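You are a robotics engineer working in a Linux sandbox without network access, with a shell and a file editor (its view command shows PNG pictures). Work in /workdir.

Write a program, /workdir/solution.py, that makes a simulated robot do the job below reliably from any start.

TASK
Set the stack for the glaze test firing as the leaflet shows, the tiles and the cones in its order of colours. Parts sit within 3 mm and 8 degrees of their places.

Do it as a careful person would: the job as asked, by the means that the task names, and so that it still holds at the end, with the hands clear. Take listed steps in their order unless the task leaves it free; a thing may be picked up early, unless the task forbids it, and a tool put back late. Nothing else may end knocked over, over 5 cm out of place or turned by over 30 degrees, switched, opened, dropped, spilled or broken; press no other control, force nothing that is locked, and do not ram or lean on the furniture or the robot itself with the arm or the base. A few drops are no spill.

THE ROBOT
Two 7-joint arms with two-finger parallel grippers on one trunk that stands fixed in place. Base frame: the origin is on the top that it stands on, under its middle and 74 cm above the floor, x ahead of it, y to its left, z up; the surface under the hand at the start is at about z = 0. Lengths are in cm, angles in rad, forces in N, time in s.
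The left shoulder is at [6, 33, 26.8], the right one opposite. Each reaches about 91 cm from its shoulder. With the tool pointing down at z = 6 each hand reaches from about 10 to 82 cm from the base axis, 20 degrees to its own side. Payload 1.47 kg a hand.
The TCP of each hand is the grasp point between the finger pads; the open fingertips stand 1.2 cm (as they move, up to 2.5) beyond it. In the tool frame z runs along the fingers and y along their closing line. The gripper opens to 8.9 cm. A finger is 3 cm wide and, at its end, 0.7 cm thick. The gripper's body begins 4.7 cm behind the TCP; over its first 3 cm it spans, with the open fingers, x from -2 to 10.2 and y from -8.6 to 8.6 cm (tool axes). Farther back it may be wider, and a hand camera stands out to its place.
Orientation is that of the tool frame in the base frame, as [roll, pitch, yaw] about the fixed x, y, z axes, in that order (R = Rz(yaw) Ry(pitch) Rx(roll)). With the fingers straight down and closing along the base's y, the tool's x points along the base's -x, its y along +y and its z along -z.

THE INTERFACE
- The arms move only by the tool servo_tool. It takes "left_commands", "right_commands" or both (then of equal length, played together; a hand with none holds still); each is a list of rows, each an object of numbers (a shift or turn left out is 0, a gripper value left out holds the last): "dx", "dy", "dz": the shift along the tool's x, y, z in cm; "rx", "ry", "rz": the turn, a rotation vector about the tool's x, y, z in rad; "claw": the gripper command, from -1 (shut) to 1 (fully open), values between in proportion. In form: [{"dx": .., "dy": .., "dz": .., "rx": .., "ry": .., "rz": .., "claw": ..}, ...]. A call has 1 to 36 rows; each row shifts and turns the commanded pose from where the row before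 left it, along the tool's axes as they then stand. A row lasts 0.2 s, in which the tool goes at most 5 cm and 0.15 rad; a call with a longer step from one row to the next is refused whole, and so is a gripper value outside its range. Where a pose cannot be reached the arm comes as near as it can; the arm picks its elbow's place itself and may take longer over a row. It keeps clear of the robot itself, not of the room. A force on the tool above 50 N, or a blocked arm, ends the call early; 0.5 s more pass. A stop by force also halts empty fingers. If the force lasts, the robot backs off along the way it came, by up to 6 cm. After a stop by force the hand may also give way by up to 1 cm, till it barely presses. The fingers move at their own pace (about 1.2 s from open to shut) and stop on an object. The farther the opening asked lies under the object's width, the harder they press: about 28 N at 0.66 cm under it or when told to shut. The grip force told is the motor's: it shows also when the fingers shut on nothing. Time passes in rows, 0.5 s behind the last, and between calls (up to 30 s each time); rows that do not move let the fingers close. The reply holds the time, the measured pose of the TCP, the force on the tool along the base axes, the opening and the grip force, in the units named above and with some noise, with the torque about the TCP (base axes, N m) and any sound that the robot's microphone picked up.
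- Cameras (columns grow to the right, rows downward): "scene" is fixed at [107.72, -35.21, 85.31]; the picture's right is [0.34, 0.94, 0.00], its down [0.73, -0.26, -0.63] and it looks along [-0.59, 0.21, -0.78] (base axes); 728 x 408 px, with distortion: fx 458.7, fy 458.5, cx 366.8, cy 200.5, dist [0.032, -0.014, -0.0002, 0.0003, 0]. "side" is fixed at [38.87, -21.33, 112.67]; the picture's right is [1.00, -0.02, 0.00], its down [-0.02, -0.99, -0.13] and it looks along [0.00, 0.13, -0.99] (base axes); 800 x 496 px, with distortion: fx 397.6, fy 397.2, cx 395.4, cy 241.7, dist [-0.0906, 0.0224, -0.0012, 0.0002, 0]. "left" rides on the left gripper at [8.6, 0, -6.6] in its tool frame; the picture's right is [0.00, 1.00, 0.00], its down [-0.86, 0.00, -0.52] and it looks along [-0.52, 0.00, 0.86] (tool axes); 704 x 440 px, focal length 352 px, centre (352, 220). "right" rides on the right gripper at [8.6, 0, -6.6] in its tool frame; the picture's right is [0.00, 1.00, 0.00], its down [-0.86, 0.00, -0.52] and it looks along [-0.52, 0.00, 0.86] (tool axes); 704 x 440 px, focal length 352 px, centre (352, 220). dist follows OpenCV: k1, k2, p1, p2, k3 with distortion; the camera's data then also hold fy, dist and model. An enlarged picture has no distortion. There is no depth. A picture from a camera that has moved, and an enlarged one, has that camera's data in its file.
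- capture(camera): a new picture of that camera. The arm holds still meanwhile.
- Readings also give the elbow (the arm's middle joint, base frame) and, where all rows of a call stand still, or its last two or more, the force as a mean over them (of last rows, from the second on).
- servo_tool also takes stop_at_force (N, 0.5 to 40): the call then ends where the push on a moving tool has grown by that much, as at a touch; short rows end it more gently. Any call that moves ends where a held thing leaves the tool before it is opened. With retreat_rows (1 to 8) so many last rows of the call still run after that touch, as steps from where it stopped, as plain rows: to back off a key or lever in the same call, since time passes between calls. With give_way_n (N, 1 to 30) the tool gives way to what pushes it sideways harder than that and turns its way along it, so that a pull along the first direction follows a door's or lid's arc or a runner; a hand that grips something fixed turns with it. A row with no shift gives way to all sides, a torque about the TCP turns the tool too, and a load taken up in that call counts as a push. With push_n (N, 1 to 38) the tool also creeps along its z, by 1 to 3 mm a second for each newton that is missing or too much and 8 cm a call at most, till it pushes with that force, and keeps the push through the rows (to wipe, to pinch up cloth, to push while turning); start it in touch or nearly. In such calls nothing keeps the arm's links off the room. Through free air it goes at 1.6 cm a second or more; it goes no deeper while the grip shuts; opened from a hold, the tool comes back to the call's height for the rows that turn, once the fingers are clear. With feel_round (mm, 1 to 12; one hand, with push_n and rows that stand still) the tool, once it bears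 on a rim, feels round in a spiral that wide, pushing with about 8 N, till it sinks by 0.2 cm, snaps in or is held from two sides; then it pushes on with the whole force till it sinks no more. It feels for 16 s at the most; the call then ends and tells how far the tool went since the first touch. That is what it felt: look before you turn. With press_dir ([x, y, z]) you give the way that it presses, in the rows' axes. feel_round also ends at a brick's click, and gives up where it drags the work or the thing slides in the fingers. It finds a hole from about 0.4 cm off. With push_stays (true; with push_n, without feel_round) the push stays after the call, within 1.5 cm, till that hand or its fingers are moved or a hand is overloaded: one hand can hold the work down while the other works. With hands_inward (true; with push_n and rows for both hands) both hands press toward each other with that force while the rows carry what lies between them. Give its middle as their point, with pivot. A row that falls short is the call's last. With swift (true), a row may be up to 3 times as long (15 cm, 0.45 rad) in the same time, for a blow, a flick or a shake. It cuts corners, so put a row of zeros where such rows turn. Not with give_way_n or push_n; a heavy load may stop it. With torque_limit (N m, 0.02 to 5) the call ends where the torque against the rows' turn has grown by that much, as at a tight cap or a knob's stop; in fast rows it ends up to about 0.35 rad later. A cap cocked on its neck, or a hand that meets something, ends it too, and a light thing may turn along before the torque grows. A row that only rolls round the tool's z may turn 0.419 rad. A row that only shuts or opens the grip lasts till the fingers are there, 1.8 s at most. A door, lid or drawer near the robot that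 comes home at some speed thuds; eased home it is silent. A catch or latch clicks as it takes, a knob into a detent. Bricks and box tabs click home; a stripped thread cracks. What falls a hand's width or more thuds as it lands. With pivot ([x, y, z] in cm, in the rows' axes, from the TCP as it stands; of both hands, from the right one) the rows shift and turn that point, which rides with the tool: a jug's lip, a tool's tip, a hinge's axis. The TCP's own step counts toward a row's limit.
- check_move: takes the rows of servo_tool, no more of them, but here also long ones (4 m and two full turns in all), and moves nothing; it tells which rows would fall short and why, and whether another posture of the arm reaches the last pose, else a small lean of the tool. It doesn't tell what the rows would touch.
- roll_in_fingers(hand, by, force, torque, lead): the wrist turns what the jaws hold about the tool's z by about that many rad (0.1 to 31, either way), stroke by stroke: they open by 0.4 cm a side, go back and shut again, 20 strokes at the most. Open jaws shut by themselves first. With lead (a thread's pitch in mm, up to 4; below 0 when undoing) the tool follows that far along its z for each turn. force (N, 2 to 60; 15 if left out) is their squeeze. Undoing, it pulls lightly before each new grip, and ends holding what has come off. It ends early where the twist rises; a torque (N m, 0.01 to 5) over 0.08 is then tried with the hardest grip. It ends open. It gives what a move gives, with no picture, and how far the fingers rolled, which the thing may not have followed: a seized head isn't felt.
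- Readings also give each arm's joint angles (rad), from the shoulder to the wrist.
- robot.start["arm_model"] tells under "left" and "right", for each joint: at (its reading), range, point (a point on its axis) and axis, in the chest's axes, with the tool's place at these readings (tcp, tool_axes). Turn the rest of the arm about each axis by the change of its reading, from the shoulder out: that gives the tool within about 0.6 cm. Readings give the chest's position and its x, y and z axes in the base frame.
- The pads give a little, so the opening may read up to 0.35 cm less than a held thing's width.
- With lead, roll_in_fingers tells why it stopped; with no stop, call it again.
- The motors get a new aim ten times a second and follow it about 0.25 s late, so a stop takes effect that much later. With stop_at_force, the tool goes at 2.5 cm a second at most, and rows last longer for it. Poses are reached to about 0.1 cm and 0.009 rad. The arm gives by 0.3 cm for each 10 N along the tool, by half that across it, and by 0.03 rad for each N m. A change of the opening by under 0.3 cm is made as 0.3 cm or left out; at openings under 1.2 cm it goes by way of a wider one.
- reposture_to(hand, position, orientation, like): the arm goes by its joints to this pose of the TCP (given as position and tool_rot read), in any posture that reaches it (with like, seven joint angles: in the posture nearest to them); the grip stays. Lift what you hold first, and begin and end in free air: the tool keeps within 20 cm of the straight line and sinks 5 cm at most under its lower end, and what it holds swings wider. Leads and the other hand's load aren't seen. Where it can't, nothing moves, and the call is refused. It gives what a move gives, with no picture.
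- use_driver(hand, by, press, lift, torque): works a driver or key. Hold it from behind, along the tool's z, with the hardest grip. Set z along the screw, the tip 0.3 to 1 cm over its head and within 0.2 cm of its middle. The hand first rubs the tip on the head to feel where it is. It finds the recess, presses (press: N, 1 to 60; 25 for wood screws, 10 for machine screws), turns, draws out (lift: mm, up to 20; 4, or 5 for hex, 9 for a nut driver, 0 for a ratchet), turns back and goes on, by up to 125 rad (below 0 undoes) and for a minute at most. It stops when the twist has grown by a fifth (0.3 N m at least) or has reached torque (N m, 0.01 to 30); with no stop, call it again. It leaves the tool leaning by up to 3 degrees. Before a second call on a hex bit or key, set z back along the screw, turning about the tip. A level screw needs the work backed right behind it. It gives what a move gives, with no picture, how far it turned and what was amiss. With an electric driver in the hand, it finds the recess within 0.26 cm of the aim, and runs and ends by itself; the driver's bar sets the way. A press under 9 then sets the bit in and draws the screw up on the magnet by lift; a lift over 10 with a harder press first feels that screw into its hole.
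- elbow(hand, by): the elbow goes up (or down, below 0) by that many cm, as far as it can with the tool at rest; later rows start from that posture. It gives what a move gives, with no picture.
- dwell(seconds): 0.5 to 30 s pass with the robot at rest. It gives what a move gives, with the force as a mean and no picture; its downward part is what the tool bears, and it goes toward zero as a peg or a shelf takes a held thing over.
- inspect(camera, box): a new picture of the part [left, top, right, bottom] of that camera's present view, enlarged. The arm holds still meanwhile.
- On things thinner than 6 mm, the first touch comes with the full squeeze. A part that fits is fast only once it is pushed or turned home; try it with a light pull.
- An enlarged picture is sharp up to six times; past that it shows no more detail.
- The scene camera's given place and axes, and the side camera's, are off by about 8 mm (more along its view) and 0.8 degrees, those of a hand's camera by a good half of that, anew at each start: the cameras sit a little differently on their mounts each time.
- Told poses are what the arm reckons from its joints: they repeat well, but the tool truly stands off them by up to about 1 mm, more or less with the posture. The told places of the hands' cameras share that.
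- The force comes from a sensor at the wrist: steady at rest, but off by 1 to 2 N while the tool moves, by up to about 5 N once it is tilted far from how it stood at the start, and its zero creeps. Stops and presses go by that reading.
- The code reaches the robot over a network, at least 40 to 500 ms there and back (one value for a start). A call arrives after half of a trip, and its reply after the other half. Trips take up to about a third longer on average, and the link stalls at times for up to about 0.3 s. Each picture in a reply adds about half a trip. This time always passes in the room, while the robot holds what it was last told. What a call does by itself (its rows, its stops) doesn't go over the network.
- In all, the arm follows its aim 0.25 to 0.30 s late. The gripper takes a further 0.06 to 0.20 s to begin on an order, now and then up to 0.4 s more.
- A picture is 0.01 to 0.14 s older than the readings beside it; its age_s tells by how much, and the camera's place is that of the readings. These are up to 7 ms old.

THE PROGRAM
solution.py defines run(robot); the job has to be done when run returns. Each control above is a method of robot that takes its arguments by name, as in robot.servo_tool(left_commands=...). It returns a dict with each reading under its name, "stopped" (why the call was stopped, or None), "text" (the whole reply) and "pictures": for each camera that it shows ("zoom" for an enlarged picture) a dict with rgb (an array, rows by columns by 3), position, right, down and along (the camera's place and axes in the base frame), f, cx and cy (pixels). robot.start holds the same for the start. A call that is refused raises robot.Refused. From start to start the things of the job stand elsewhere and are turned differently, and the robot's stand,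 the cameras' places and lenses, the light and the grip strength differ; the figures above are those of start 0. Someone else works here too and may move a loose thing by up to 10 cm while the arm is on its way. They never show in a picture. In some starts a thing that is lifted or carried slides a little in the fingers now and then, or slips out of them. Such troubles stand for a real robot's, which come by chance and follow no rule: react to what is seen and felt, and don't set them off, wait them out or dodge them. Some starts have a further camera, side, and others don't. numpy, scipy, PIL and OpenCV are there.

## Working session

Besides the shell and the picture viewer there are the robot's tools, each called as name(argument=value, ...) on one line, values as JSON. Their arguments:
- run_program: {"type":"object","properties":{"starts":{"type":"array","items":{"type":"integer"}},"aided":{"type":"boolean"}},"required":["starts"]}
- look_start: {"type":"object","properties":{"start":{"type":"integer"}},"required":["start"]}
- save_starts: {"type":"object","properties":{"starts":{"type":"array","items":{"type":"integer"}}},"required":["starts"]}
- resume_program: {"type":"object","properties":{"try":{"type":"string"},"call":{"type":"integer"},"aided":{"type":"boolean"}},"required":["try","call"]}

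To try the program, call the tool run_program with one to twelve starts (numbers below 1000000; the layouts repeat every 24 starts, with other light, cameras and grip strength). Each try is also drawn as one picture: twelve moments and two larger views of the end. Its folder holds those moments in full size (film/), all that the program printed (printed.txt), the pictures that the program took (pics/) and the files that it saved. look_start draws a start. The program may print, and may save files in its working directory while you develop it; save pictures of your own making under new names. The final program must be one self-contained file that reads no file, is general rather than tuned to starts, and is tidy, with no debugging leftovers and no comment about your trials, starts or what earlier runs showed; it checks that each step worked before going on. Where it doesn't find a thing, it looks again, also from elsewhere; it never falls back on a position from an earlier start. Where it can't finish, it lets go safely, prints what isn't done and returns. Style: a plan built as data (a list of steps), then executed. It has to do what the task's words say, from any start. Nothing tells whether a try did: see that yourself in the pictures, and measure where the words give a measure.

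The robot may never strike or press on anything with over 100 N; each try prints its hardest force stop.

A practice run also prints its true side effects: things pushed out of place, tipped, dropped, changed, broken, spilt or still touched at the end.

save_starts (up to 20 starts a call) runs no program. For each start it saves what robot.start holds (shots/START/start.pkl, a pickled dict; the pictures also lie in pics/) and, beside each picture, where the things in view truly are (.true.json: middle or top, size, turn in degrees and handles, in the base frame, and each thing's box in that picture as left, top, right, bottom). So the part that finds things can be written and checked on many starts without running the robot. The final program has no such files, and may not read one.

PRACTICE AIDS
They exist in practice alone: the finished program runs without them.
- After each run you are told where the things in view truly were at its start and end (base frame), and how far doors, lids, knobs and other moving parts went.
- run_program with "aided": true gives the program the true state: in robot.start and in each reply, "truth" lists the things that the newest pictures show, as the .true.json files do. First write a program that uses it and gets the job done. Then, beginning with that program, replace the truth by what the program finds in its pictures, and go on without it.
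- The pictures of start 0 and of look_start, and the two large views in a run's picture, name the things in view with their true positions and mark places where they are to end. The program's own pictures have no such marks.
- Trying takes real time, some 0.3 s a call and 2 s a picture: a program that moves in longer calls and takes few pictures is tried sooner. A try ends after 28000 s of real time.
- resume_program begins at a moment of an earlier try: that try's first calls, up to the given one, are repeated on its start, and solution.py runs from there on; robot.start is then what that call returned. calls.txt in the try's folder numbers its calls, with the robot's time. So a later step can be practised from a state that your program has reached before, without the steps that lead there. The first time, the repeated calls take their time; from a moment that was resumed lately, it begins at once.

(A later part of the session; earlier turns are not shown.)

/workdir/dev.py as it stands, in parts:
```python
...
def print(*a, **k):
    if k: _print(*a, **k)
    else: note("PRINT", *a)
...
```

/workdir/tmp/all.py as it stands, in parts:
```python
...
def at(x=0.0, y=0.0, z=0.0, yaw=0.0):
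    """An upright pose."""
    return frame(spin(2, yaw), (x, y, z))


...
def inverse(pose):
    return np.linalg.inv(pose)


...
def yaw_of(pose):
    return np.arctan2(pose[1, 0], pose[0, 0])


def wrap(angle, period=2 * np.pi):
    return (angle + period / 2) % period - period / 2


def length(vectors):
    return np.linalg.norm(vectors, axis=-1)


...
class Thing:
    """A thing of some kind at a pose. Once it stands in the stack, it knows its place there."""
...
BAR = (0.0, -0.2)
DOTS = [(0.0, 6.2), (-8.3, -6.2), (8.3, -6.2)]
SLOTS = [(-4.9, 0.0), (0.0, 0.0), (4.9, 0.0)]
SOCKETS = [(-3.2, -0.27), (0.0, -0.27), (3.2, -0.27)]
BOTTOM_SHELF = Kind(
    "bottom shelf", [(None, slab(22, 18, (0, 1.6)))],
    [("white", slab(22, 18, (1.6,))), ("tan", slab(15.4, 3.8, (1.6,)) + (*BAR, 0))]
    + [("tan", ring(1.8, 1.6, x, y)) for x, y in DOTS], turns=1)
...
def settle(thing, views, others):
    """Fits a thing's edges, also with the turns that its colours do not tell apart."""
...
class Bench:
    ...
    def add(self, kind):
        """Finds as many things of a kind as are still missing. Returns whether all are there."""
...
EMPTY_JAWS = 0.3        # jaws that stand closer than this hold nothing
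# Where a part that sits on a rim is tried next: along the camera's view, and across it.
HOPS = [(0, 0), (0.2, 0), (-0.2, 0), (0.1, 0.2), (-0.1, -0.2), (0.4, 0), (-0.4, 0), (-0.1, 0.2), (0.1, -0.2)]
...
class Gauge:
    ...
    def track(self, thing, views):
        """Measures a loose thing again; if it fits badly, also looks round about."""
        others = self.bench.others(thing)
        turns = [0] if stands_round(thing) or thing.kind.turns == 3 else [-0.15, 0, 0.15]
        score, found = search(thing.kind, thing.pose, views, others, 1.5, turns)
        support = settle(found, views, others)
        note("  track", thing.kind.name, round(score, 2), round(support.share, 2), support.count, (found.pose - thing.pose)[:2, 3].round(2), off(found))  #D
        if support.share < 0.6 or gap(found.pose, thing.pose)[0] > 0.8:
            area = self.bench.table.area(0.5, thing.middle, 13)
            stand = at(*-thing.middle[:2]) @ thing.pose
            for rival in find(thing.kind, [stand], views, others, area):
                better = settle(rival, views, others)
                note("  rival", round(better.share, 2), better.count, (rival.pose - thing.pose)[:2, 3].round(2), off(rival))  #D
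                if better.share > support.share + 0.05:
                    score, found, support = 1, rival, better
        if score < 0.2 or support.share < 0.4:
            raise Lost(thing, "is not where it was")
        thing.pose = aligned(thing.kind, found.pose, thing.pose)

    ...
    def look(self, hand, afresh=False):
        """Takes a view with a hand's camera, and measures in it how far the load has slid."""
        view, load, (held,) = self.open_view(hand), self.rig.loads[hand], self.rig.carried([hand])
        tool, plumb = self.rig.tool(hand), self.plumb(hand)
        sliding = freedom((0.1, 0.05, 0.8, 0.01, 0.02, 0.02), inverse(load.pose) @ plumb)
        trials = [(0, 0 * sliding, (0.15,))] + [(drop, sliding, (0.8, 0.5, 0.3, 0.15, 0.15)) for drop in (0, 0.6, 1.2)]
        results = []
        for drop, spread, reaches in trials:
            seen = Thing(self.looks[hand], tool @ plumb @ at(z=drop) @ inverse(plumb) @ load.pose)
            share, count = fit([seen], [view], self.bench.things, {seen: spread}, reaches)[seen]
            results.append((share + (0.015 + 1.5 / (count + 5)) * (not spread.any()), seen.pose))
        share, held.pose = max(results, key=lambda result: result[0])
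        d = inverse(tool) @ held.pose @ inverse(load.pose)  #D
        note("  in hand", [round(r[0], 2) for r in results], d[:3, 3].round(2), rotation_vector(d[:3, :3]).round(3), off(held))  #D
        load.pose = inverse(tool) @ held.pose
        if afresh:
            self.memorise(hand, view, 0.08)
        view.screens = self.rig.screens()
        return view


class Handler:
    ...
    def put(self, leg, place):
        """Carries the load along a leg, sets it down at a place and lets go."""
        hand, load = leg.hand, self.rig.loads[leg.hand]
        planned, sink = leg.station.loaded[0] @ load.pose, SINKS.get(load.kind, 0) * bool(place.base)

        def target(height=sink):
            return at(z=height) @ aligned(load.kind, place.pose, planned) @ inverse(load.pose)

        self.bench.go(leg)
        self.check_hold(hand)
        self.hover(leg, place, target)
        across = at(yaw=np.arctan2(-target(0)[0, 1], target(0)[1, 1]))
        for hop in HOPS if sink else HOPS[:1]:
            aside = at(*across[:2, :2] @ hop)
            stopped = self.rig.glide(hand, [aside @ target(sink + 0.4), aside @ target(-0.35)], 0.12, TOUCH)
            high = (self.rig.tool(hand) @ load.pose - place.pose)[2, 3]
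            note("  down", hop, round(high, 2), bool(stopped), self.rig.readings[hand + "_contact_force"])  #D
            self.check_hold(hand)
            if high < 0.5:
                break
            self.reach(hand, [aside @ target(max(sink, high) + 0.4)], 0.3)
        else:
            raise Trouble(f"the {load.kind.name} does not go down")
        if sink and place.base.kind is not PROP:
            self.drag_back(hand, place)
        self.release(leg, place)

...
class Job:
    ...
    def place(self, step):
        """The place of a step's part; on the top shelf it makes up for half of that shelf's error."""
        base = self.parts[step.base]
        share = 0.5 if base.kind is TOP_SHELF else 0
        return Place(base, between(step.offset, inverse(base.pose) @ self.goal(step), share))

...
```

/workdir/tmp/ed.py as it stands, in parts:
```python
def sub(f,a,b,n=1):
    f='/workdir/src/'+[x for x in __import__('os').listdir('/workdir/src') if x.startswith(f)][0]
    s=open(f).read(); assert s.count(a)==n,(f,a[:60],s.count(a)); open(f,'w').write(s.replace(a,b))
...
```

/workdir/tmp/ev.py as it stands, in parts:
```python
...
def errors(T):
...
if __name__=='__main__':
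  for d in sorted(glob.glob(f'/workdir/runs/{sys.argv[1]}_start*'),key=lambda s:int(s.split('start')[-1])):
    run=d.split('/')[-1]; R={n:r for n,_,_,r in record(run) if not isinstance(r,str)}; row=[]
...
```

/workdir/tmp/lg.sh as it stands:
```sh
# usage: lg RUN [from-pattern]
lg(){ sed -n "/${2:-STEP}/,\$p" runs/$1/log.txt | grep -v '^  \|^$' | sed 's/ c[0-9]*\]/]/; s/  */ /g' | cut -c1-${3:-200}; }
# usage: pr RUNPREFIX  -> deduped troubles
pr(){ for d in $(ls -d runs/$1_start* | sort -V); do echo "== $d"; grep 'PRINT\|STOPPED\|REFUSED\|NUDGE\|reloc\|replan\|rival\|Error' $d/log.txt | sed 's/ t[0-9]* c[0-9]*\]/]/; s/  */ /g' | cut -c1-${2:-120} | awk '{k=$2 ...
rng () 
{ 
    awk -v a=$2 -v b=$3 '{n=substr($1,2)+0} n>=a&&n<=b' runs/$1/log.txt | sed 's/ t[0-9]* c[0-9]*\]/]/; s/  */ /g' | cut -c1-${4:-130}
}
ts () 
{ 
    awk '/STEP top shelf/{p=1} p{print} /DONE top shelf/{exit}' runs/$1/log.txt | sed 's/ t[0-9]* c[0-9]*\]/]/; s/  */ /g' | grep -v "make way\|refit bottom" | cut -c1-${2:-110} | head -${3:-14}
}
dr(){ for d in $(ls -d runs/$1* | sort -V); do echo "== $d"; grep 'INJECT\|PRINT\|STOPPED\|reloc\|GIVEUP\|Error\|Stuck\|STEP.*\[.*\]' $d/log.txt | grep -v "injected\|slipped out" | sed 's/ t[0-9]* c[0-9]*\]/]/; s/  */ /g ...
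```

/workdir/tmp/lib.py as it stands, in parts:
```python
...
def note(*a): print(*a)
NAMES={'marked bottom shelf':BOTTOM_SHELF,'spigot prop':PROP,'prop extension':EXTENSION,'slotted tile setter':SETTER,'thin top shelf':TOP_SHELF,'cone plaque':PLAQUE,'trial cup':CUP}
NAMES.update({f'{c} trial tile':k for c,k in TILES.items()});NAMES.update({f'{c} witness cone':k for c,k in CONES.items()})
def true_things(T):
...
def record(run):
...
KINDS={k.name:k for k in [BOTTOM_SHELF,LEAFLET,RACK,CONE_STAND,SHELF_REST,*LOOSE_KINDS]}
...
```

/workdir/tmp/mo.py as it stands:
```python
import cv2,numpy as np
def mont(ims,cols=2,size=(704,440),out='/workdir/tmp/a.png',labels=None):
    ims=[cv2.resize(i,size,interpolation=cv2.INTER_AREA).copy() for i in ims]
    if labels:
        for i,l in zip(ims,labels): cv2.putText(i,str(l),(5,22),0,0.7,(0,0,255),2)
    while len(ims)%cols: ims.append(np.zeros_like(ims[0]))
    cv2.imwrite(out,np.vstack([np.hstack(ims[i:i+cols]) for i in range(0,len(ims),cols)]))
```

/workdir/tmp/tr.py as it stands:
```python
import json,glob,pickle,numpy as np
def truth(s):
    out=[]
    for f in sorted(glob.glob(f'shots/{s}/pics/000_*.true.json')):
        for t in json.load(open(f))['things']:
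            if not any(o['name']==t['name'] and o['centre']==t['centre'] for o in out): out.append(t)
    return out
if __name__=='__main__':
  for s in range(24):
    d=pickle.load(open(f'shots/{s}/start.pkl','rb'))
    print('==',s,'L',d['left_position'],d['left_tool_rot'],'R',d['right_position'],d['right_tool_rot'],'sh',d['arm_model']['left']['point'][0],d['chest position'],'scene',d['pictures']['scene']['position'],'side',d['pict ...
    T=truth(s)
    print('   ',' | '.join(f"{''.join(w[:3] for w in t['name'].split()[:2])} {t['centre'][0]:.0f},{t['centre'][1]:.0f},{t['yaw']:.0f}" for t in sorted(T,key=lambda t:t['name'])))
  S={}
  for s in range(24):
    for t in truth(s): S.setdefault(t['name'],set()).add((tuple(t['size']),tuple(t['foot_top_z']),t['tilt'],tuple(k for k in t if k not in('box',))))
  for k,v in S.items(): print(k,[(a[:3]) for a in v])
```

```bash
cd /workdir/tmp && cat ed.py && cat > e1.py <<'E'
from ed import *
sub('80','''        trials = [(0, 0 * sliding, (0.15,))] + [(drop, sliding, (0.8, 0.5, 0.3, 0.15, 0.15)) for drop in (0, 0.6, 1.2)]
''','''        trials = [(0, 0 * sliding, (0.15,))] + [(drop, sliding, (0.8, 0.5, 0.3, 0.15, 0.15)) for drop in SLIDES]
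''')
sub('80','''            results.append((share + (0.015 + 1.5 / (count + 5)) * (not spread.any()), seen.pose))
''','''            results.append((share - 0.02 * drop + (0.015 + 1.5 / (count + 5)) * (not spread.any()), seen.pose))
''')
sub('80','''# Where a part that sits on a rim''','''SLIDES = (0, 0.6, 1.2, 2.0, 2.8, 3.6)       # a load is sought this much lower in the fingers
# Where a part that sits on a rim''')
sub('80','''            if high < 0.5:
''','''            if high < 0.5 or not place.base:
''')
sub('80','''        support = settle(found, views, others)
        note("  track"''','''        unmoved = Thing(thing.kind, thing.pose)
        support, found = max(((settle(trial, views, others), trial) for trial in (found, unmoved)),
                             key=lambda result: result[0].share)
        note("  track"''')
E
python e1.py; cat > fin.py <<'E'
# end errors of aided runs: fin.py RUNPREFIX
from lib import *
def last_truth(run):
    R=[r['truth'] for n,_,_,r in record(run) if not isinstance(r,str) and r.get('truth')]
    out={}
    for T in R[-14:]:
        for name in {t['name'] for t in T}:
            L=[t for t in T if t['name']==name]
            if len(L)>=len(out.get(name,[])): out[name]=L
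    return out
def fin(run):
    T=last_truth(run); P=lambda t: at(*t['centre'][:2],0,np.radians(t['yaw']))
    B=P(T['marked bottom shelf'][0]); res={}
    def e(name,t,base,xy,turns,cone=False):
        best=None
        for flip in (0,np.pi):
            c=np.array(t['centre'][:2]+[0,1.]);
            for a in ((0,2.094,4.189) if cone else (0,)):
                cc=c.copy()
                if cone: cc[:3]-=(P(t)@at(yaw=a))[:3,1]*.26
                for p in (xy if isinstance(xy,list) else [xy]):
                    d=length((inverse(base@at(yaw=flip))@cc)[:2]-p)
                    if best is None or d<best: best=d
        ya=abs(np.degrees(wrap(np.radians(t['yaw'])-yaw_of(base),2*np.pi/turns))) if turns else 0
        res[name]=max(res.get(name,(0,0)),(best,ya))
    g=lambda n:T.get(n,[])
    for t in g('slotted tile setter'): e('set',t,B,BAR,2)
    for c,s in zip(('blue','green','red'),SLOTS):
        for t in g(c+' trial tile'): e('tile',t,B,np.add(s,BAR),2)
    for t in g('spigot prop'): e('prop',t,B,DOTS,0)
    for t in g('prop extension'): e('ext',t,B,DOTS,0)
    for t in g('thin top shelf'): e('top',t,B,(0,0),2)
    S=P(g('thin top shelf')[0])
    for t in g('cone plaque'): e('plq',t,B,(-2,-3.6),2); e('plq/t',t,S,(-2,-3.6),2)
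    for c,s in zip(('yellow','pink','grey'),SOCKETS):
        for t in g(c+' witness cone'): e('cone',t,B,np.add(s,(-2,-3.6)),6,True)
    for t in g('trial cup'): e('cup',t,B,(2,3),0); e('cup/t',t,S,(2,3),0)
    return res
for d in sorted(glob.glob(f'/workdir/runs/{sys.argv[1]}_start*'),key=lambda s:int(s.split('start')[-1])):
    run=d.split('/')[-1]
    try: print(run[4:],' '.join(f'{k} {v[0]:.2f}'+(f'/{v[1]:.0f}' if v[1]>1.5 else '') for k,v in fin(run).items()))
    except Exception as ex: print(run,repr(ex))
E
python fin.py 025; python fin.py 019
```

```text
def sub(f,a,b,n=1):
    f='/workdir/src/'+[x for x in __import__('os').listdir('/workdir/src') if x.startswith(f)][0]
    s=open(f).read(); assert s.count(a)==n,(f,a[:60],s.count(a)); open(f,'w').write(s.replace(a,b))
def between(f,a,b,new):
    """replace from a up to (not including) b"""
    f='/workdir/src/'+[x for x in __import__('os').listdir('/workdir/src') if x.startswith(f)][0]
    s=open(f).read(); assert s.count(a)==1,(a,s.count(a)); i=s.index(a); j=s.index(b,i+1) if b else len(s); open(f,'w').write(s[:i]+new+s[j:])
start48 set 0.10 tile 0.10 prop 0.15 ext 0.15 top 0.10 plq 0.14 plq/t 0.04 cone 0.13
start49 set 0.12 tile 0.13 prop 0.21 ext 0.26 top 0.22 plq 0.26 plq/t 0.04 cone 0.18
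start50 set 0.16 tile 0.21 prop 0.20 ext 0.23 top 0.00 plq 0.08/2 plq/t 0.08/2 cone 0.19
start51 set 0.12 tile 0.17 prop 0.11 ext 0.11 top 0.00 plq 0.02 plq/t 0.02 cone 0.11
start52 set 0.10 tile 0.10 prop 0.12 ext 0.12 top 0.00 plq 0.13 plq/t 0.13 cone 0.16
start53 set 0.00 tile 0.02 prop 0.25 ext 0.25 top 0.10 plq 0.17/2 plq/t 0.07/2 cone 0.23
start54 set 0.00 tile 0.11 prop 0.15 ext 0.11 top 0.14 plq 0.14 plq/t 0.08 cone 0.24
start55 set 0.10 tile 0.10 prop 0.11 ext 0.11 top 0.10 plq 0.07 plq/t 0.17 cone 0.11
start57 set 0.00 tile 0.10 prop 0.22 ext 0.20 top 0.14 plq 0.10 plq/t 0.10 cone 0.11
start58 set 0.10 tile 0.14 prop 0.10 ext 0.10 top 0.00 plq 0.20 plq/t 0.14 cone 0.22
start59 set 0.05 tile 0.05 prop 0.15 ext 0.23 top 0.00 plq 0.01 plq/t 0.01 cone 0.09
start60 set 0.10 tile 0.15 prop 0.14 ext 0.14 top 0.14 plq 0.17 plq/t 0.09 cone 0.27
start3 set 0.12 tile 0.16 prop 0.18 ext 0.18 top 0.10 plq 0.12 plq/t 0.02 cone 0.19
start8 set 27.38/49 tile 34.75/72 prop 25.96 ext 22.90 top 29.48/70 plq 20.95/2 plq/t 25.62/72 cone 38.49/25
start9 set 0.10 tile 0.10 prop 0.10 ext 0.22 top 0.14 plq 0.10 plq/t 0.10 cone 0.22
start10 set 0.00 tile 0.10 prop 0.20 ext 0.20 top 0.00 plq 0.10 plq/t 0.05 cone 0.09
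start11 set 0.18 tile 0.23 prop 0.18 ext 0.15 top 0.10 plq 0.01 plq/t 0.15 cone 0.17
start12 set 0.14 tile 0.14 prop 0.15 ext 0.19 top 0.10 plq 0.07 plq/t 0.05 cone 0.11
start16 set 0.10 tile 0.10 prop 0.10 ext 0.11 top 0.20 plq 0.14 plq/t 0.07 cone 0.17
start18 set 0.13 tile 0.24 prop 37.71 ext 34.79 top 25.18/8 plq 25.40/50 plq/t 25.62/42 cone 39.71/23
start19 set 0.10 tile 0.10 prop 0.20 ext 0.10 top 0.14 plq 0.22 plq/t 0.10 cone 0.24
start20 set 0.14 tile 0.13 prop 0.14 ext 0.14 top 0.10 plq 0.08 plq/t 0.04 cone 0.15
start22 set 0.01 tile 0.10 prop 0.19 ext 0.22 top 0.14 plq 0.12 plq/t 0.02 cone 0.21
start23 set 0.06 tile 0.15 prop 0.20 ext 0.20 top 0.10 plq 0.07 plq/t 0.04 cone 0.13
```

```bash
cd /workdir/tmp && cat > fin2.py <<'E'
# mean end error vectors (shelf frame)
from lib import *
import re
from ev import errors
def last_truth(run):
    R=[r['truth'] for n,_,_,r in record(run) if not isinstance(r,str) and r.get('truth')]
    out={}
    for T in R[-14:]:
        for name in {t['name'] for t in T}:
            L=[t for t in T if t['name']==name]
            if len(L)>=len(out.get(name,[])): out[name]=L
    return sum(out.values(),[])
A={}
for pre in sys.argv[1:]:
  for d in sorted(glob.glob(f'/workdir/runs/{pre}_start*')):
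    run=d.split('/')[-1]; E=errors(last_truth(run))
    if 'top shelf' not in E: continue
    for k,e in E.items(): A.setdefault(k,[]).append(e[:2])
    for n in '123':
        if 'spigot'+n in E and 'extension'+n in E: A.setdefault('e-p',[]).append((E['extension'+n]-E['spigot'+n])[:2])
for k,v in A.items(): v=np.array(v); print(k,len(v),v.mean(0).round(3),v.std(0).round(3),np.sort(length(v))[-3:].round(2))
E
python fin2.py 025 019; . lg.sh; cd ..; for s in 49 53 57 50; do grep -h "CHECK\|DONE prop\|DONE ext\|NUDGE" runs/025_start$s/log.txt | sed 's/ t[0-9]* c[0-9]*\]/]/' | sed -n '2,12p' | cut -c1-230; echo; done
```

```text
setter 22 [ 0.033 -0.01 ] [0.063 0.071] [0.14 0.16 0.18]
blue 22 [0.028 0.012] [0.059 0.066] [0.13 0.14 0.21]
green 22 [0.039 0.011] [0.066 0.064] [0.16 0.16 0.18]
red 22 [ 0.039 -0.004] [0.068 0.082] [0.15 0.17 0.23]
spigot1 22 [ 0.062 -0.001] [0.068 0.082] [0.18 0.21 0.22]
spigot2 22 [0.015 0.048] [0.085 0.076] [0.19 0.2  0.25]
spigot3 22 [ 0.012 -0.014] [0.066 0.095] [0.2 0.2 0.2]
extension1 22 [ 0.072 -0.004] [0.09  0.094] [0.22 0.22 0.23]
extension2 22 [0.009 0.039] [0.088 0.099] [0.23 0.25 0.26]
extension3 22 [0.019 0.004] [0.077 0.082] [0.2 0.2 0.2]
top shelf 22 [0.04  0.014] [0.076 0.076] [0.14 0.2  0.22]
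plaque 22 [0.055 0.018] [0.095 0.069] [0.2  0.22 0.26]
yellow 22 [0.04  0.005] [0.089 0.082] [0.17 0.17 0.22]
pink 22 [ 0.052 -0.01 ] [0.116 0.079] [0.24 0.27 0.28]
grey 22 [ 0.063 -0.014] [0.117 0.078] [0.22 0.23 0.24]
e-p 66 [0.003 0.002] [0.044 0.059] [0.14 0.14 0.14]
[148] DONE prop 1 [0.15]
[168] DONE prop 2 [0.11]
[186] DONE prop 3 [0.15]
[204] DONE extension 1 [0.05]
[222] DONE extension 2 [0.07]
[248] DONE extension 3 [0.03]
[257] CHECK [('set', 0.06), ('blu', 0.03), ('gre', 0.09), ('red', 0.06), ('pro', 0.23), ('pro', 0.13), ('pro', 0.19), ('ext', 0.04), ('ext', 0.02), ('ext', 0.04)]
[257] NUDGE prop 1 0.23 right 1
[273] DONE prop 1 [0.08]
[273] NUDGE prop 3 0.19 left 1
[287] DONE prop 3 [0.03]

[143] DONE prop 1 [0.21]
[143] NUDGE prop 1 0.21 right 1
[159] DONE prop 1 [0.16]
[178] DONE prop 2 [0.18]
[178] NUDGE prop 2 0.18 right 1
[192] DONE prop 2 [0.07]
[216] DONE prop 3 [0.08]
[237] DONE extension 1 [0.11]
[257] DONE extension 2 [0.04]
[278] DONE extension 3 [0.02]
[286] CHECK [('set', 0.02), ('blu', 0.05), ('gre', 0.05), ('red', 0.08), ('pro', 0.13), ('pro', 0.16), ('pro', 0.09), ('ext', 0.05), ('ext', 0.04), ('ext', 0.01)]

[153] DONE prop 1 [0.14]
[174] DONE prop 2 [0.1]
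[195] DONE prop 3 [0.08]
[214] DONE extension 1 [0.07]
[234] DONE extension 2 [0.04]
[257] DONE extension 3 [0.05]
[267] CHECK [('set', 0.04), ('blu', 0.04), ('gre', 0.09), ('red', 0.08), ('pro', 0.16), ('pro', 0.08), ('pro', 0.15), ('ext', 0.08), ('ext', 0.05), ('ext', 0.06)]
[413] CHECK [('pla', 0.05), ('yel', 0.09), ('pin', 0.09), ('gre', 0.02)]
[441] CHECK [('top', 0.17), ('pla', 0.07), ('yel', 0.1), ('pin', 0.09), ('gre', 0.04), ('cup', 0.11)]

[135] DONE prop 1 [0.07]
[153] DONE prop 2 [0.1]
[172] DONE prop 3 [0.11]
[190] DONE extension 1 [0.07]
[208] DONE extension 2 [0.04]
[228] DONE extension 3 [0.04]
[236] CHECK [('set', 0.13), ('blu', 0.03), ('gre', 0.03), ('red', 0.08), ('pro', 0.1), ('pro', 0.12), ('pro', 0.09), ('ext', 0.02), ('ext', 0.04), ('ext', 0.02)]
[404] CHECK [('pla', 0.15), ('yel', 0.08), ('pin', 0.07), ('gre', 0.09)]
[431] CHECK [('top', 0.09), ('pla', 0.14), ('yel', 0.06), ('pin', 0.06), ('gre', 0.07), ('cup', 0.04)]
```

```bash
cd /workdir && . tmp/lg.sh && rng 025_start52 186 208 150; echo; rng 025_start52 255 275 150; echo;  rng 025_start52 325 362 150 | grep -v "track\|memo"
```

```text
[187] in hand [0.88, 0.89, 0.89, 0.29] [ 0.01 -0. -0.03] [ 0.001 -0.002 -0.001] ERR[-0.23 0.09 0.04] 0.0
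[187] memorise 0.67 104 [ 0.08 0.02 -0.05] [ 0.001 -0. 0. ] ERR[-0.14 0.07 0.05] 0.0
[187] refit bottom shelf 0.93 139 [-0.03 0.13] ERR[0.03 0.05 0. ] -0.3
[187] hover 0 [-3.54 0.23]
[189] in hand [0.88, 0.89, 0.89, 0.36] [-0.02 0. 0. ] [-0.002 -0. 0.001] ERR[-0.21 0.01 0.04] 0.0
[189] refit bottom shelf 0.92 215 [-0.01 -0.03] ERR[0.02 0.02 0. ] -0.4
[189] hover 1 [-0.02 -0.01]
[190] down (0, 0) 0.08 True [-0.2, -0.1, 0.8]
[194] refit bottom shelf 0.96 117 [-0. 0.03] ERR[0.02 0.05 0. ] -0.4
[194] refit prop 0.83 120 [0.15 0.03] ERR[-0.06 0.05 -0.07] 0.0
[194] DONE prop 3 [0.17]
[194] NUDGE prop 3 0.17 right 5
[197] refit bottom shelf 0.96 187 [ 0.08 -0.1 ] ERR[ 0.1 -0.05 0. ] -0.3
[199] refit bottom shelf 0.94 177 [-0.03 0.02] ERR[ 0.07 -0.03 0. ] -0.2
[201] gripped 2.96 24.0 [ 0.04 0.03 -0.05] [0.0, 0.4, -0.2]
[202] memorise 0.63 104 [ 0.01 -0.02 0.01] [ 0.002 -0. 0.001] ERR[ 0.04 -0.05 -0.01] 0.0
[206] refit bottom shelf 0.97 191 [ 0.03 -0.02] ERR[ 0.1 -0.05 0. ] -0.3
[206] refit prop 0.85 64 [-0.01 -0.03] ERR[ 0. -0.08 -0.07] 0.0
[206] DONE prop 3 [0.09]
[206] STEP extension right 3 direct

[255] in hand [0.92, 0.9, 0.9, 0.29] [0. 0. 0.] [ 0. -0. -0.] ERR[ 0.06 -0.03 0.08] 0.0
[255] memorise 0.84 74 [-0.01 -0.01 -0. ] [ 0.001 -0. 0.001] ERR[ 0.08 -0.04 0.07] 0.0
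[255] refit bottom shelf 0.94 307 [ 0.03 -0.01] ERR[ 0.08 -0.02 0. ] -0.3
[255] refit prop 0.78 124 [-0. 0.01] ERR[-0.01 -0.04 -0.07] 0.0
[255] hover 0 [-1.59 -0.8 ]
[257] in hand [0.96, 0.93, 0.93, 0.93] [ 0. -0. 0.] [ 0. -0. 0.] ERR[ 0.03 -0.05 0.07] 0.0
[257] refit bottom shelf 0.94 515 [ 0.02 -0. ] ERR[ 0.1 -0.03 0. ] -0.3
[257] refit prop 0.78 179 [-0.01 -0.01] ERR[ 0. -0.06 -0.07] 0.0
[257] hover 1 [-0.03 -0. ]
[258] down (0, 0) 0.05 True [-0.6, 0.2, 1.3]
[262] refit bottom shelf 0.94 308 [-0.04 -0.01] ERR[ 0.06 -0.03 0. ] -0.3
[262] refit prop 0.71 49 [-0.14 -0.23] ERR[-0.17 -0.29 -0.07] 0.0
[262] refit extension 0.9 86 [0.19 0.22] ERR[ 0.05 -0.04 0. ] 0.0
[262] DONE extension 3 [0.33]
[262] NUDGE prop 3 0.33 right 5
[265] refit bottom shelf 0.97 171 [0.01 0. ] ERR[ 0.08 -0.03 0. ] -0.2
[267] refit bottom shelf 0.9 60 [ 0.03 -0.03] ERR[ 0.11 -0.06 0. ] -0.4
[269] gripped 3.0 24.2 [ 0.04 -0.02 -0.04] [-0.5, 0.4, 0.6]
[270] memorise 0.58 26 [-0. -0.16 -0. ] [ 0.003 -0. 0.002] ERR[-0.04 -0.35 -0.04] 0.0
[275] refit bottom shelf 0.98 177 [-0.01 0.02] ERR[ 0.09 -0.04 0. ] -0.2
[275] refit prop 0.62 5 [-0.01 0.01] ERR[-0.1 -0.31 -0.07] 0.0
[275] DONE prop 3 [0.04]
[275] STEP extension right 6 direct

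[327] refit bottom shelf 0.96 227 [0.05 0.01] ERR[ 0. -0.04 0. ] -0.3
[327] refit prop 0.73 25 [-0.03 -0.05] ERR[-0.09 -0.01 -0.07] 0.0
[327] DONE prop 1 [0.09]
[327] NUDGE prop 3 0.28 right 5
[328] make way left [1.] [26.]
[331] refit bottom shelf 0.97 189 [0.08 0.01] ERR[ 0.08 -0.03 0. ] -0.3
[333] refit bottom shelf 0.94 122 [ 0.01 -0.02] ERR[ 0.09 -0.05 0. ] -0.3
[335] gripped 2.96 24.0 [ 0.01 -0. 0.03] [-0.6, 0.8, 0.1]
[340] refit bottom shelf 0.97 186 [-0.03 -0. ] ERR[ 0.07 -0.05 0. ] -0.3
[340] refit prop 0.0 0 [0. 0.] ERR[ 0.04 -0.07 -0.07] 0.0
[346] refit bottom shelf 0.91 1041 [-0.02 0.01] ERR[ 0.04 -0.04 0. ] -0.3
[346] round 3 [('bot', 0.96, 1022), ('pro', 0.7, 115)] ERR[ 0.07 -0.05 0. ] -0.2 ERR[-0.16 0.11 -0.07] 0.0
[346] DONE prop 3 [0.29]
[346] NUDGE prop 3 0.29 right 5
[347] make way left [3.] [33.]
[350] refit bottom shelf 0.97 180 [0.03 0.02] ERR[ 0.1 -0.02 0. ] -0.3
[352] refit bottom shelf 0.93 159 [-0.02 -0.04] ERR[ 0.08 -0.06 0. ] -0.3
[354] gripped 2.96 23.6 [ 0.02 -0.07 0.01] [-0.4, 0.6, 0.3]
[359] refit bottom shelf 0.97 189 [-0.01 0.03] ERR[ 0.06 -0.03 0. ] -0.3
[359] refit prop 0.0 0 [0. 0.] ERR[-0.02 -0.02 -0.07] 0.0
```

```bash
cd /workdir/tmp && cat > t61.py <<'E'
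# estimate errors (shelf frame) at a dump vs truth at the same time
from lib import *
import re
A={}
for pre in sys.argv[2:]:
  for d in sorted(glob.glob(f'/workdir/runs/{pre}_start*')):
    run=d.split('/')[-1]
    try: S=pickle.load(open(f'{d}/after_{sys.argv[1]}.pkl','rb'))
    except Exception: continue
    R=[r['truth'] for n,_,_,r in record(run) if not isinstance(r,str) and r.get('truth')]
    T={}
    for X in R[-14:]:
        for name in {t['name'] for t in X}:
            L=[t for t in X if t['name']==name]
            if len(L)>=len(T.get(name,[])): T[name]=L
    things=[Thing(KINDS[n],p) for n,p in S['things']]; B=[t for t in things if t.kind is BOTTOM_SHELF][0].pose
    tb=T['marked bottom shelf'][0]; TB=at(*tb['centre'][:2],0,np.radians(tb['yaw']))
    for name,L in T.items():
        k=NAMES[name]
        for t in L:
            c=(inverse(TB)@np.r_[t['centre'],1])[:2]
            est=[(inverse(B)@np.r_[x.middle,1])[:2] for x in things if x.kind is k]
            e=min((p-c for p in est),key=length)
            if length(e)<.6 and k is not BOTTOM_SHELF: A.setdefault(k.name.split()[-1],[]).append(e)
for k,v in A.items(): v=np.array(v); print(k,len(v),v.mean(0).round(3),v.std(0).round(3),np.sort(length(v))[-4:].round(2))
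E
python t61.py "check of the lower level" 025 019; python t61.py "check of the upper level" 025 019
```

```text
tile 66 [-0.023 -0.001] [0.038 0.046] [0.1  0.12 0.12 0.14]
prop 66 [-0.019  0.002] [0.053 0.058] [0.14 0.15 0.16 0.17]
extension 66 [-0.02  -0.005] [0.056 0.058] [0.14 0.16 0.18 0.25]
setter 22 [-0.02   0.001] [0.042 0.043] [0.09 0.1  0.1  0.1 ]
extension 60 [-0.023 -0.006] [0.058 0.058] [0.14 0.16 0.18 0.25]
tile 60 [-0.022 -0.   ] [0.037 0.046] [0.1  0.1  0.12 0.14]
cone 60 [ 0.028 -0.007] [0.189 0.197] [0.33 0.37 0.37 0.39]
setter 20 [-0.022  0.003] [0.043 0.044] [0.09 0.1  0.1  0.1 ]
shelf 20 [-0.024 -0.014] [0.043 0.033] [0.09 0.09 0.09 0.1 ]
prop 60 [-0.019  0.001] [0.053 0.057] [0.14 0.15 0.16 0.17]
plaque 20 [-0.015 -0.009] [0.047 0.048] [0.1  0.1  0.11 0.11]
```

```bash
cd /workdir && for d in runs/025_start* runs/019_start*; do awk '/NUDGE prop/{p=1; s=$5" "$6" "$7} p&&/memorise/{m=$0; sub(/.*memorise/,"",m); gsub(/  */," ",m); s=s" |"m} p&&/DONE/{print s" -> "$NF; p=0}' $d/log.txt; done | sed 's/\[[^]]*\] ERR/ERR/' | awk '{k=$5+0; print}' | sort -t'|' -k2.6n | cut -c1-120 | head -60
```

```text
prop 1 0.2 | 0.63 13 [0. 0.03 0. ] ERR[-0.07 -0.08 -0.04] 0.0 -> [0.09]
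prop 3 0.19 | 0.73 13 [-0. 0.03 0. ] ERR[-0.03 -0.1 -0.11] 0.0 -> [0.03]
prop 1 0.17 | 0.55 14 [ 0. -0.01 -0. ] ERR[ 0.05 -0.04 -0.04] 0.0 -> [0.1]
prop 1 0.19 | 0.55 14 [0. 0.02 0. ] ERR[ 0.1 0.14 -0.04] 0.0 -> [0.2]
prop 1 0.23 | 0.78 14 [ 0. -0.04 0. ] ERR[ 0. -0.16 -0.05] 0.0 -> [0.08]
prop 2 0.18 | 0.7 14 [-0. -0.05 -0. ] ERR[ 0.11 0.01 -0.05] 0.0 -> [0.11]
prop 3 0.16 | 0.53 14 [ 0. -0.02 -0. ] ERR[-0.01 -0.12 -0.04] 0.0 -> [0.12]
prop 3 0.18 | 0.76 14 [ 0. -0.01 -0. ] ERR[ 0.01 -0.12 -0.06] 0.0 -> [0.06]
prop 3 0.21 | 0.66 14 [ 0. -0.01 0. ] ERR[ 0.01 -0.01 -0.08] 0.0 -> [0.04]
prop 3 0.29 | 0.64 14 [0. 0.02 0. ] ERR[ 0.01 0.02 -0.05] 0.0 -> [0.05]
prop 2 0.17 | 0.63 15 [ 0. -0.02 -0. ] ERR[-0.04 0. -0.07] 0.0 -> [0.05]
prop 3 0.19 | 0.56 15 [-0. -0.02 0. ] ERR[ 0.03 0.04 -0.07] 0.0 -> [0.06]
prop 3 0.26 | 0.76 15 [-0. -0.02 0. ] ERR[-0.02 -0.08 -0.03] 0.0 -> [0.08]
prop 3 0.28 | 0.8 15 [ 0. -0.04 0. ] ERR[ 0.1 -0.03 -0.07] 0.0 -> [0.29]
prop 3 0.3 | 0.31 15 [ 0. 0.03 -0. ] ERR[-0.01 -0.36 -0.07] 0.0 -> [0.16]
prop 3 0.31 | 0.15 15 [-0. -0.03 0. ] ERR[-0.16 0.04 -0.1 ] 0.0 -> [0.29]
prop 3 0.29 | 0.54 18 [-0. -0.04 -0. ] ERR[-0.06 -0.1 -0.05] 0.0 -> [0.1]
prop 1 0.17 | 0.71 19 [-0. -0. -0.] ERR[-0.06 0.03 -0.09] 0.0 -> [0.03]
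prop 3 0.3 | 0.6 24 [-0. -0.03 -0. ] ERR[-0.03 -0.12 -0.05] 0.0 -> [0.12]
prop 2 0.17 | 0.71 25 [0. 0.03 0. ] ERR[ 0.17 0.05 -0.07] 0.0 -> [0.11]
prop 2 0.25 | 0.37 26 [0. 0.01 0. ] ERR[ 0.24 0.28 -0.06] 0.0 -> [0.17]
prop 3 0.21 | 0.72 26 [-0. -0.03 0. ] ERR[-0.02 -0. -0.06] 0.0 -> [0.13]
prop 3 0.31 | 0.45 26 [-0. -0.08 -0. ] ERR[-0.24 -0.18 -0.06] 0.0 -> [0.21]
prop 3 0.33 | 0.58 26 [-0. -0.16 -0. ] ERR[-0.04 -0.35 -0.04] 0.0 -> [0.04]
prop 3 0.34 | 0.44 26 [-0. -0.01 -0. ] ERR[-0.31 -0.26 -0.1 ] 0.0 -> [0.3]
prop 1 0.17 | 0.59 27 [ 0. -0.01 0. ] ERR[-0.02 0.02 -0.05] 0.0 -> [0.06]
prop 1 0.32 | 0.6 27 [-0. -0.06 -0. ] ERR[ 0.02 -0.15 -0.06] 0.0 -> [0.09]
prop 3 0.23 | 0.59 27 [-0. 0.01 -0. ] ERR[-0.07 0.11 -0.06] 0.0 -> [0.13]
prop 1 0.28 | 0.48 28 [-0. 0.03 -0. ] ERR[ 0.12 -0.1 -0.02] 0.0 -> [0.17]
prop 3 0.38 | 0.51 30 [-0. -0.06 -0. ] ERR[ 0.01 -0.37 -0.12] 0.0 -> [0.26]
prop 3 0.31 | 0.64 31 [-0. -0.06 -0. ] ERR[-0.12 0.29 -0.06] 0.0 -> [0.23]
prop 2 0.21 | 0.66 86 [0. 0.04 0. ] ERR[ 0.09 0.01 -0.02] 0.0 -> [0.03]
prop 3 0.32 | 0.61 86 [-0. 0. -0.] ERR[ 0.01 -0.06 -0.06] 0.0 -> [0.05]
prop 3 0.2 | 0.61 87 [-0. -0.02 -0.01] ERR[ 0.03 0.03 -0.06] 0.0 -> [0.09]
prop 1 0.21 | 0.63 88 [-0. 0.02 -0.01] ERR[-0.06 0.06 -0.06] 0.0 -> [0.16]
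prop 2 0.18 | 0.64 98 [-0. -0. -0.] ERR[-0.05 0.09 -0.07] 0.0 -> [0.07]
prop 3 0.17 | 0.63 104 [ 0.01 -0.02 0.01] ERR[ 0.04 -0.05 -0.01] 0.0 -> [0.09]
```

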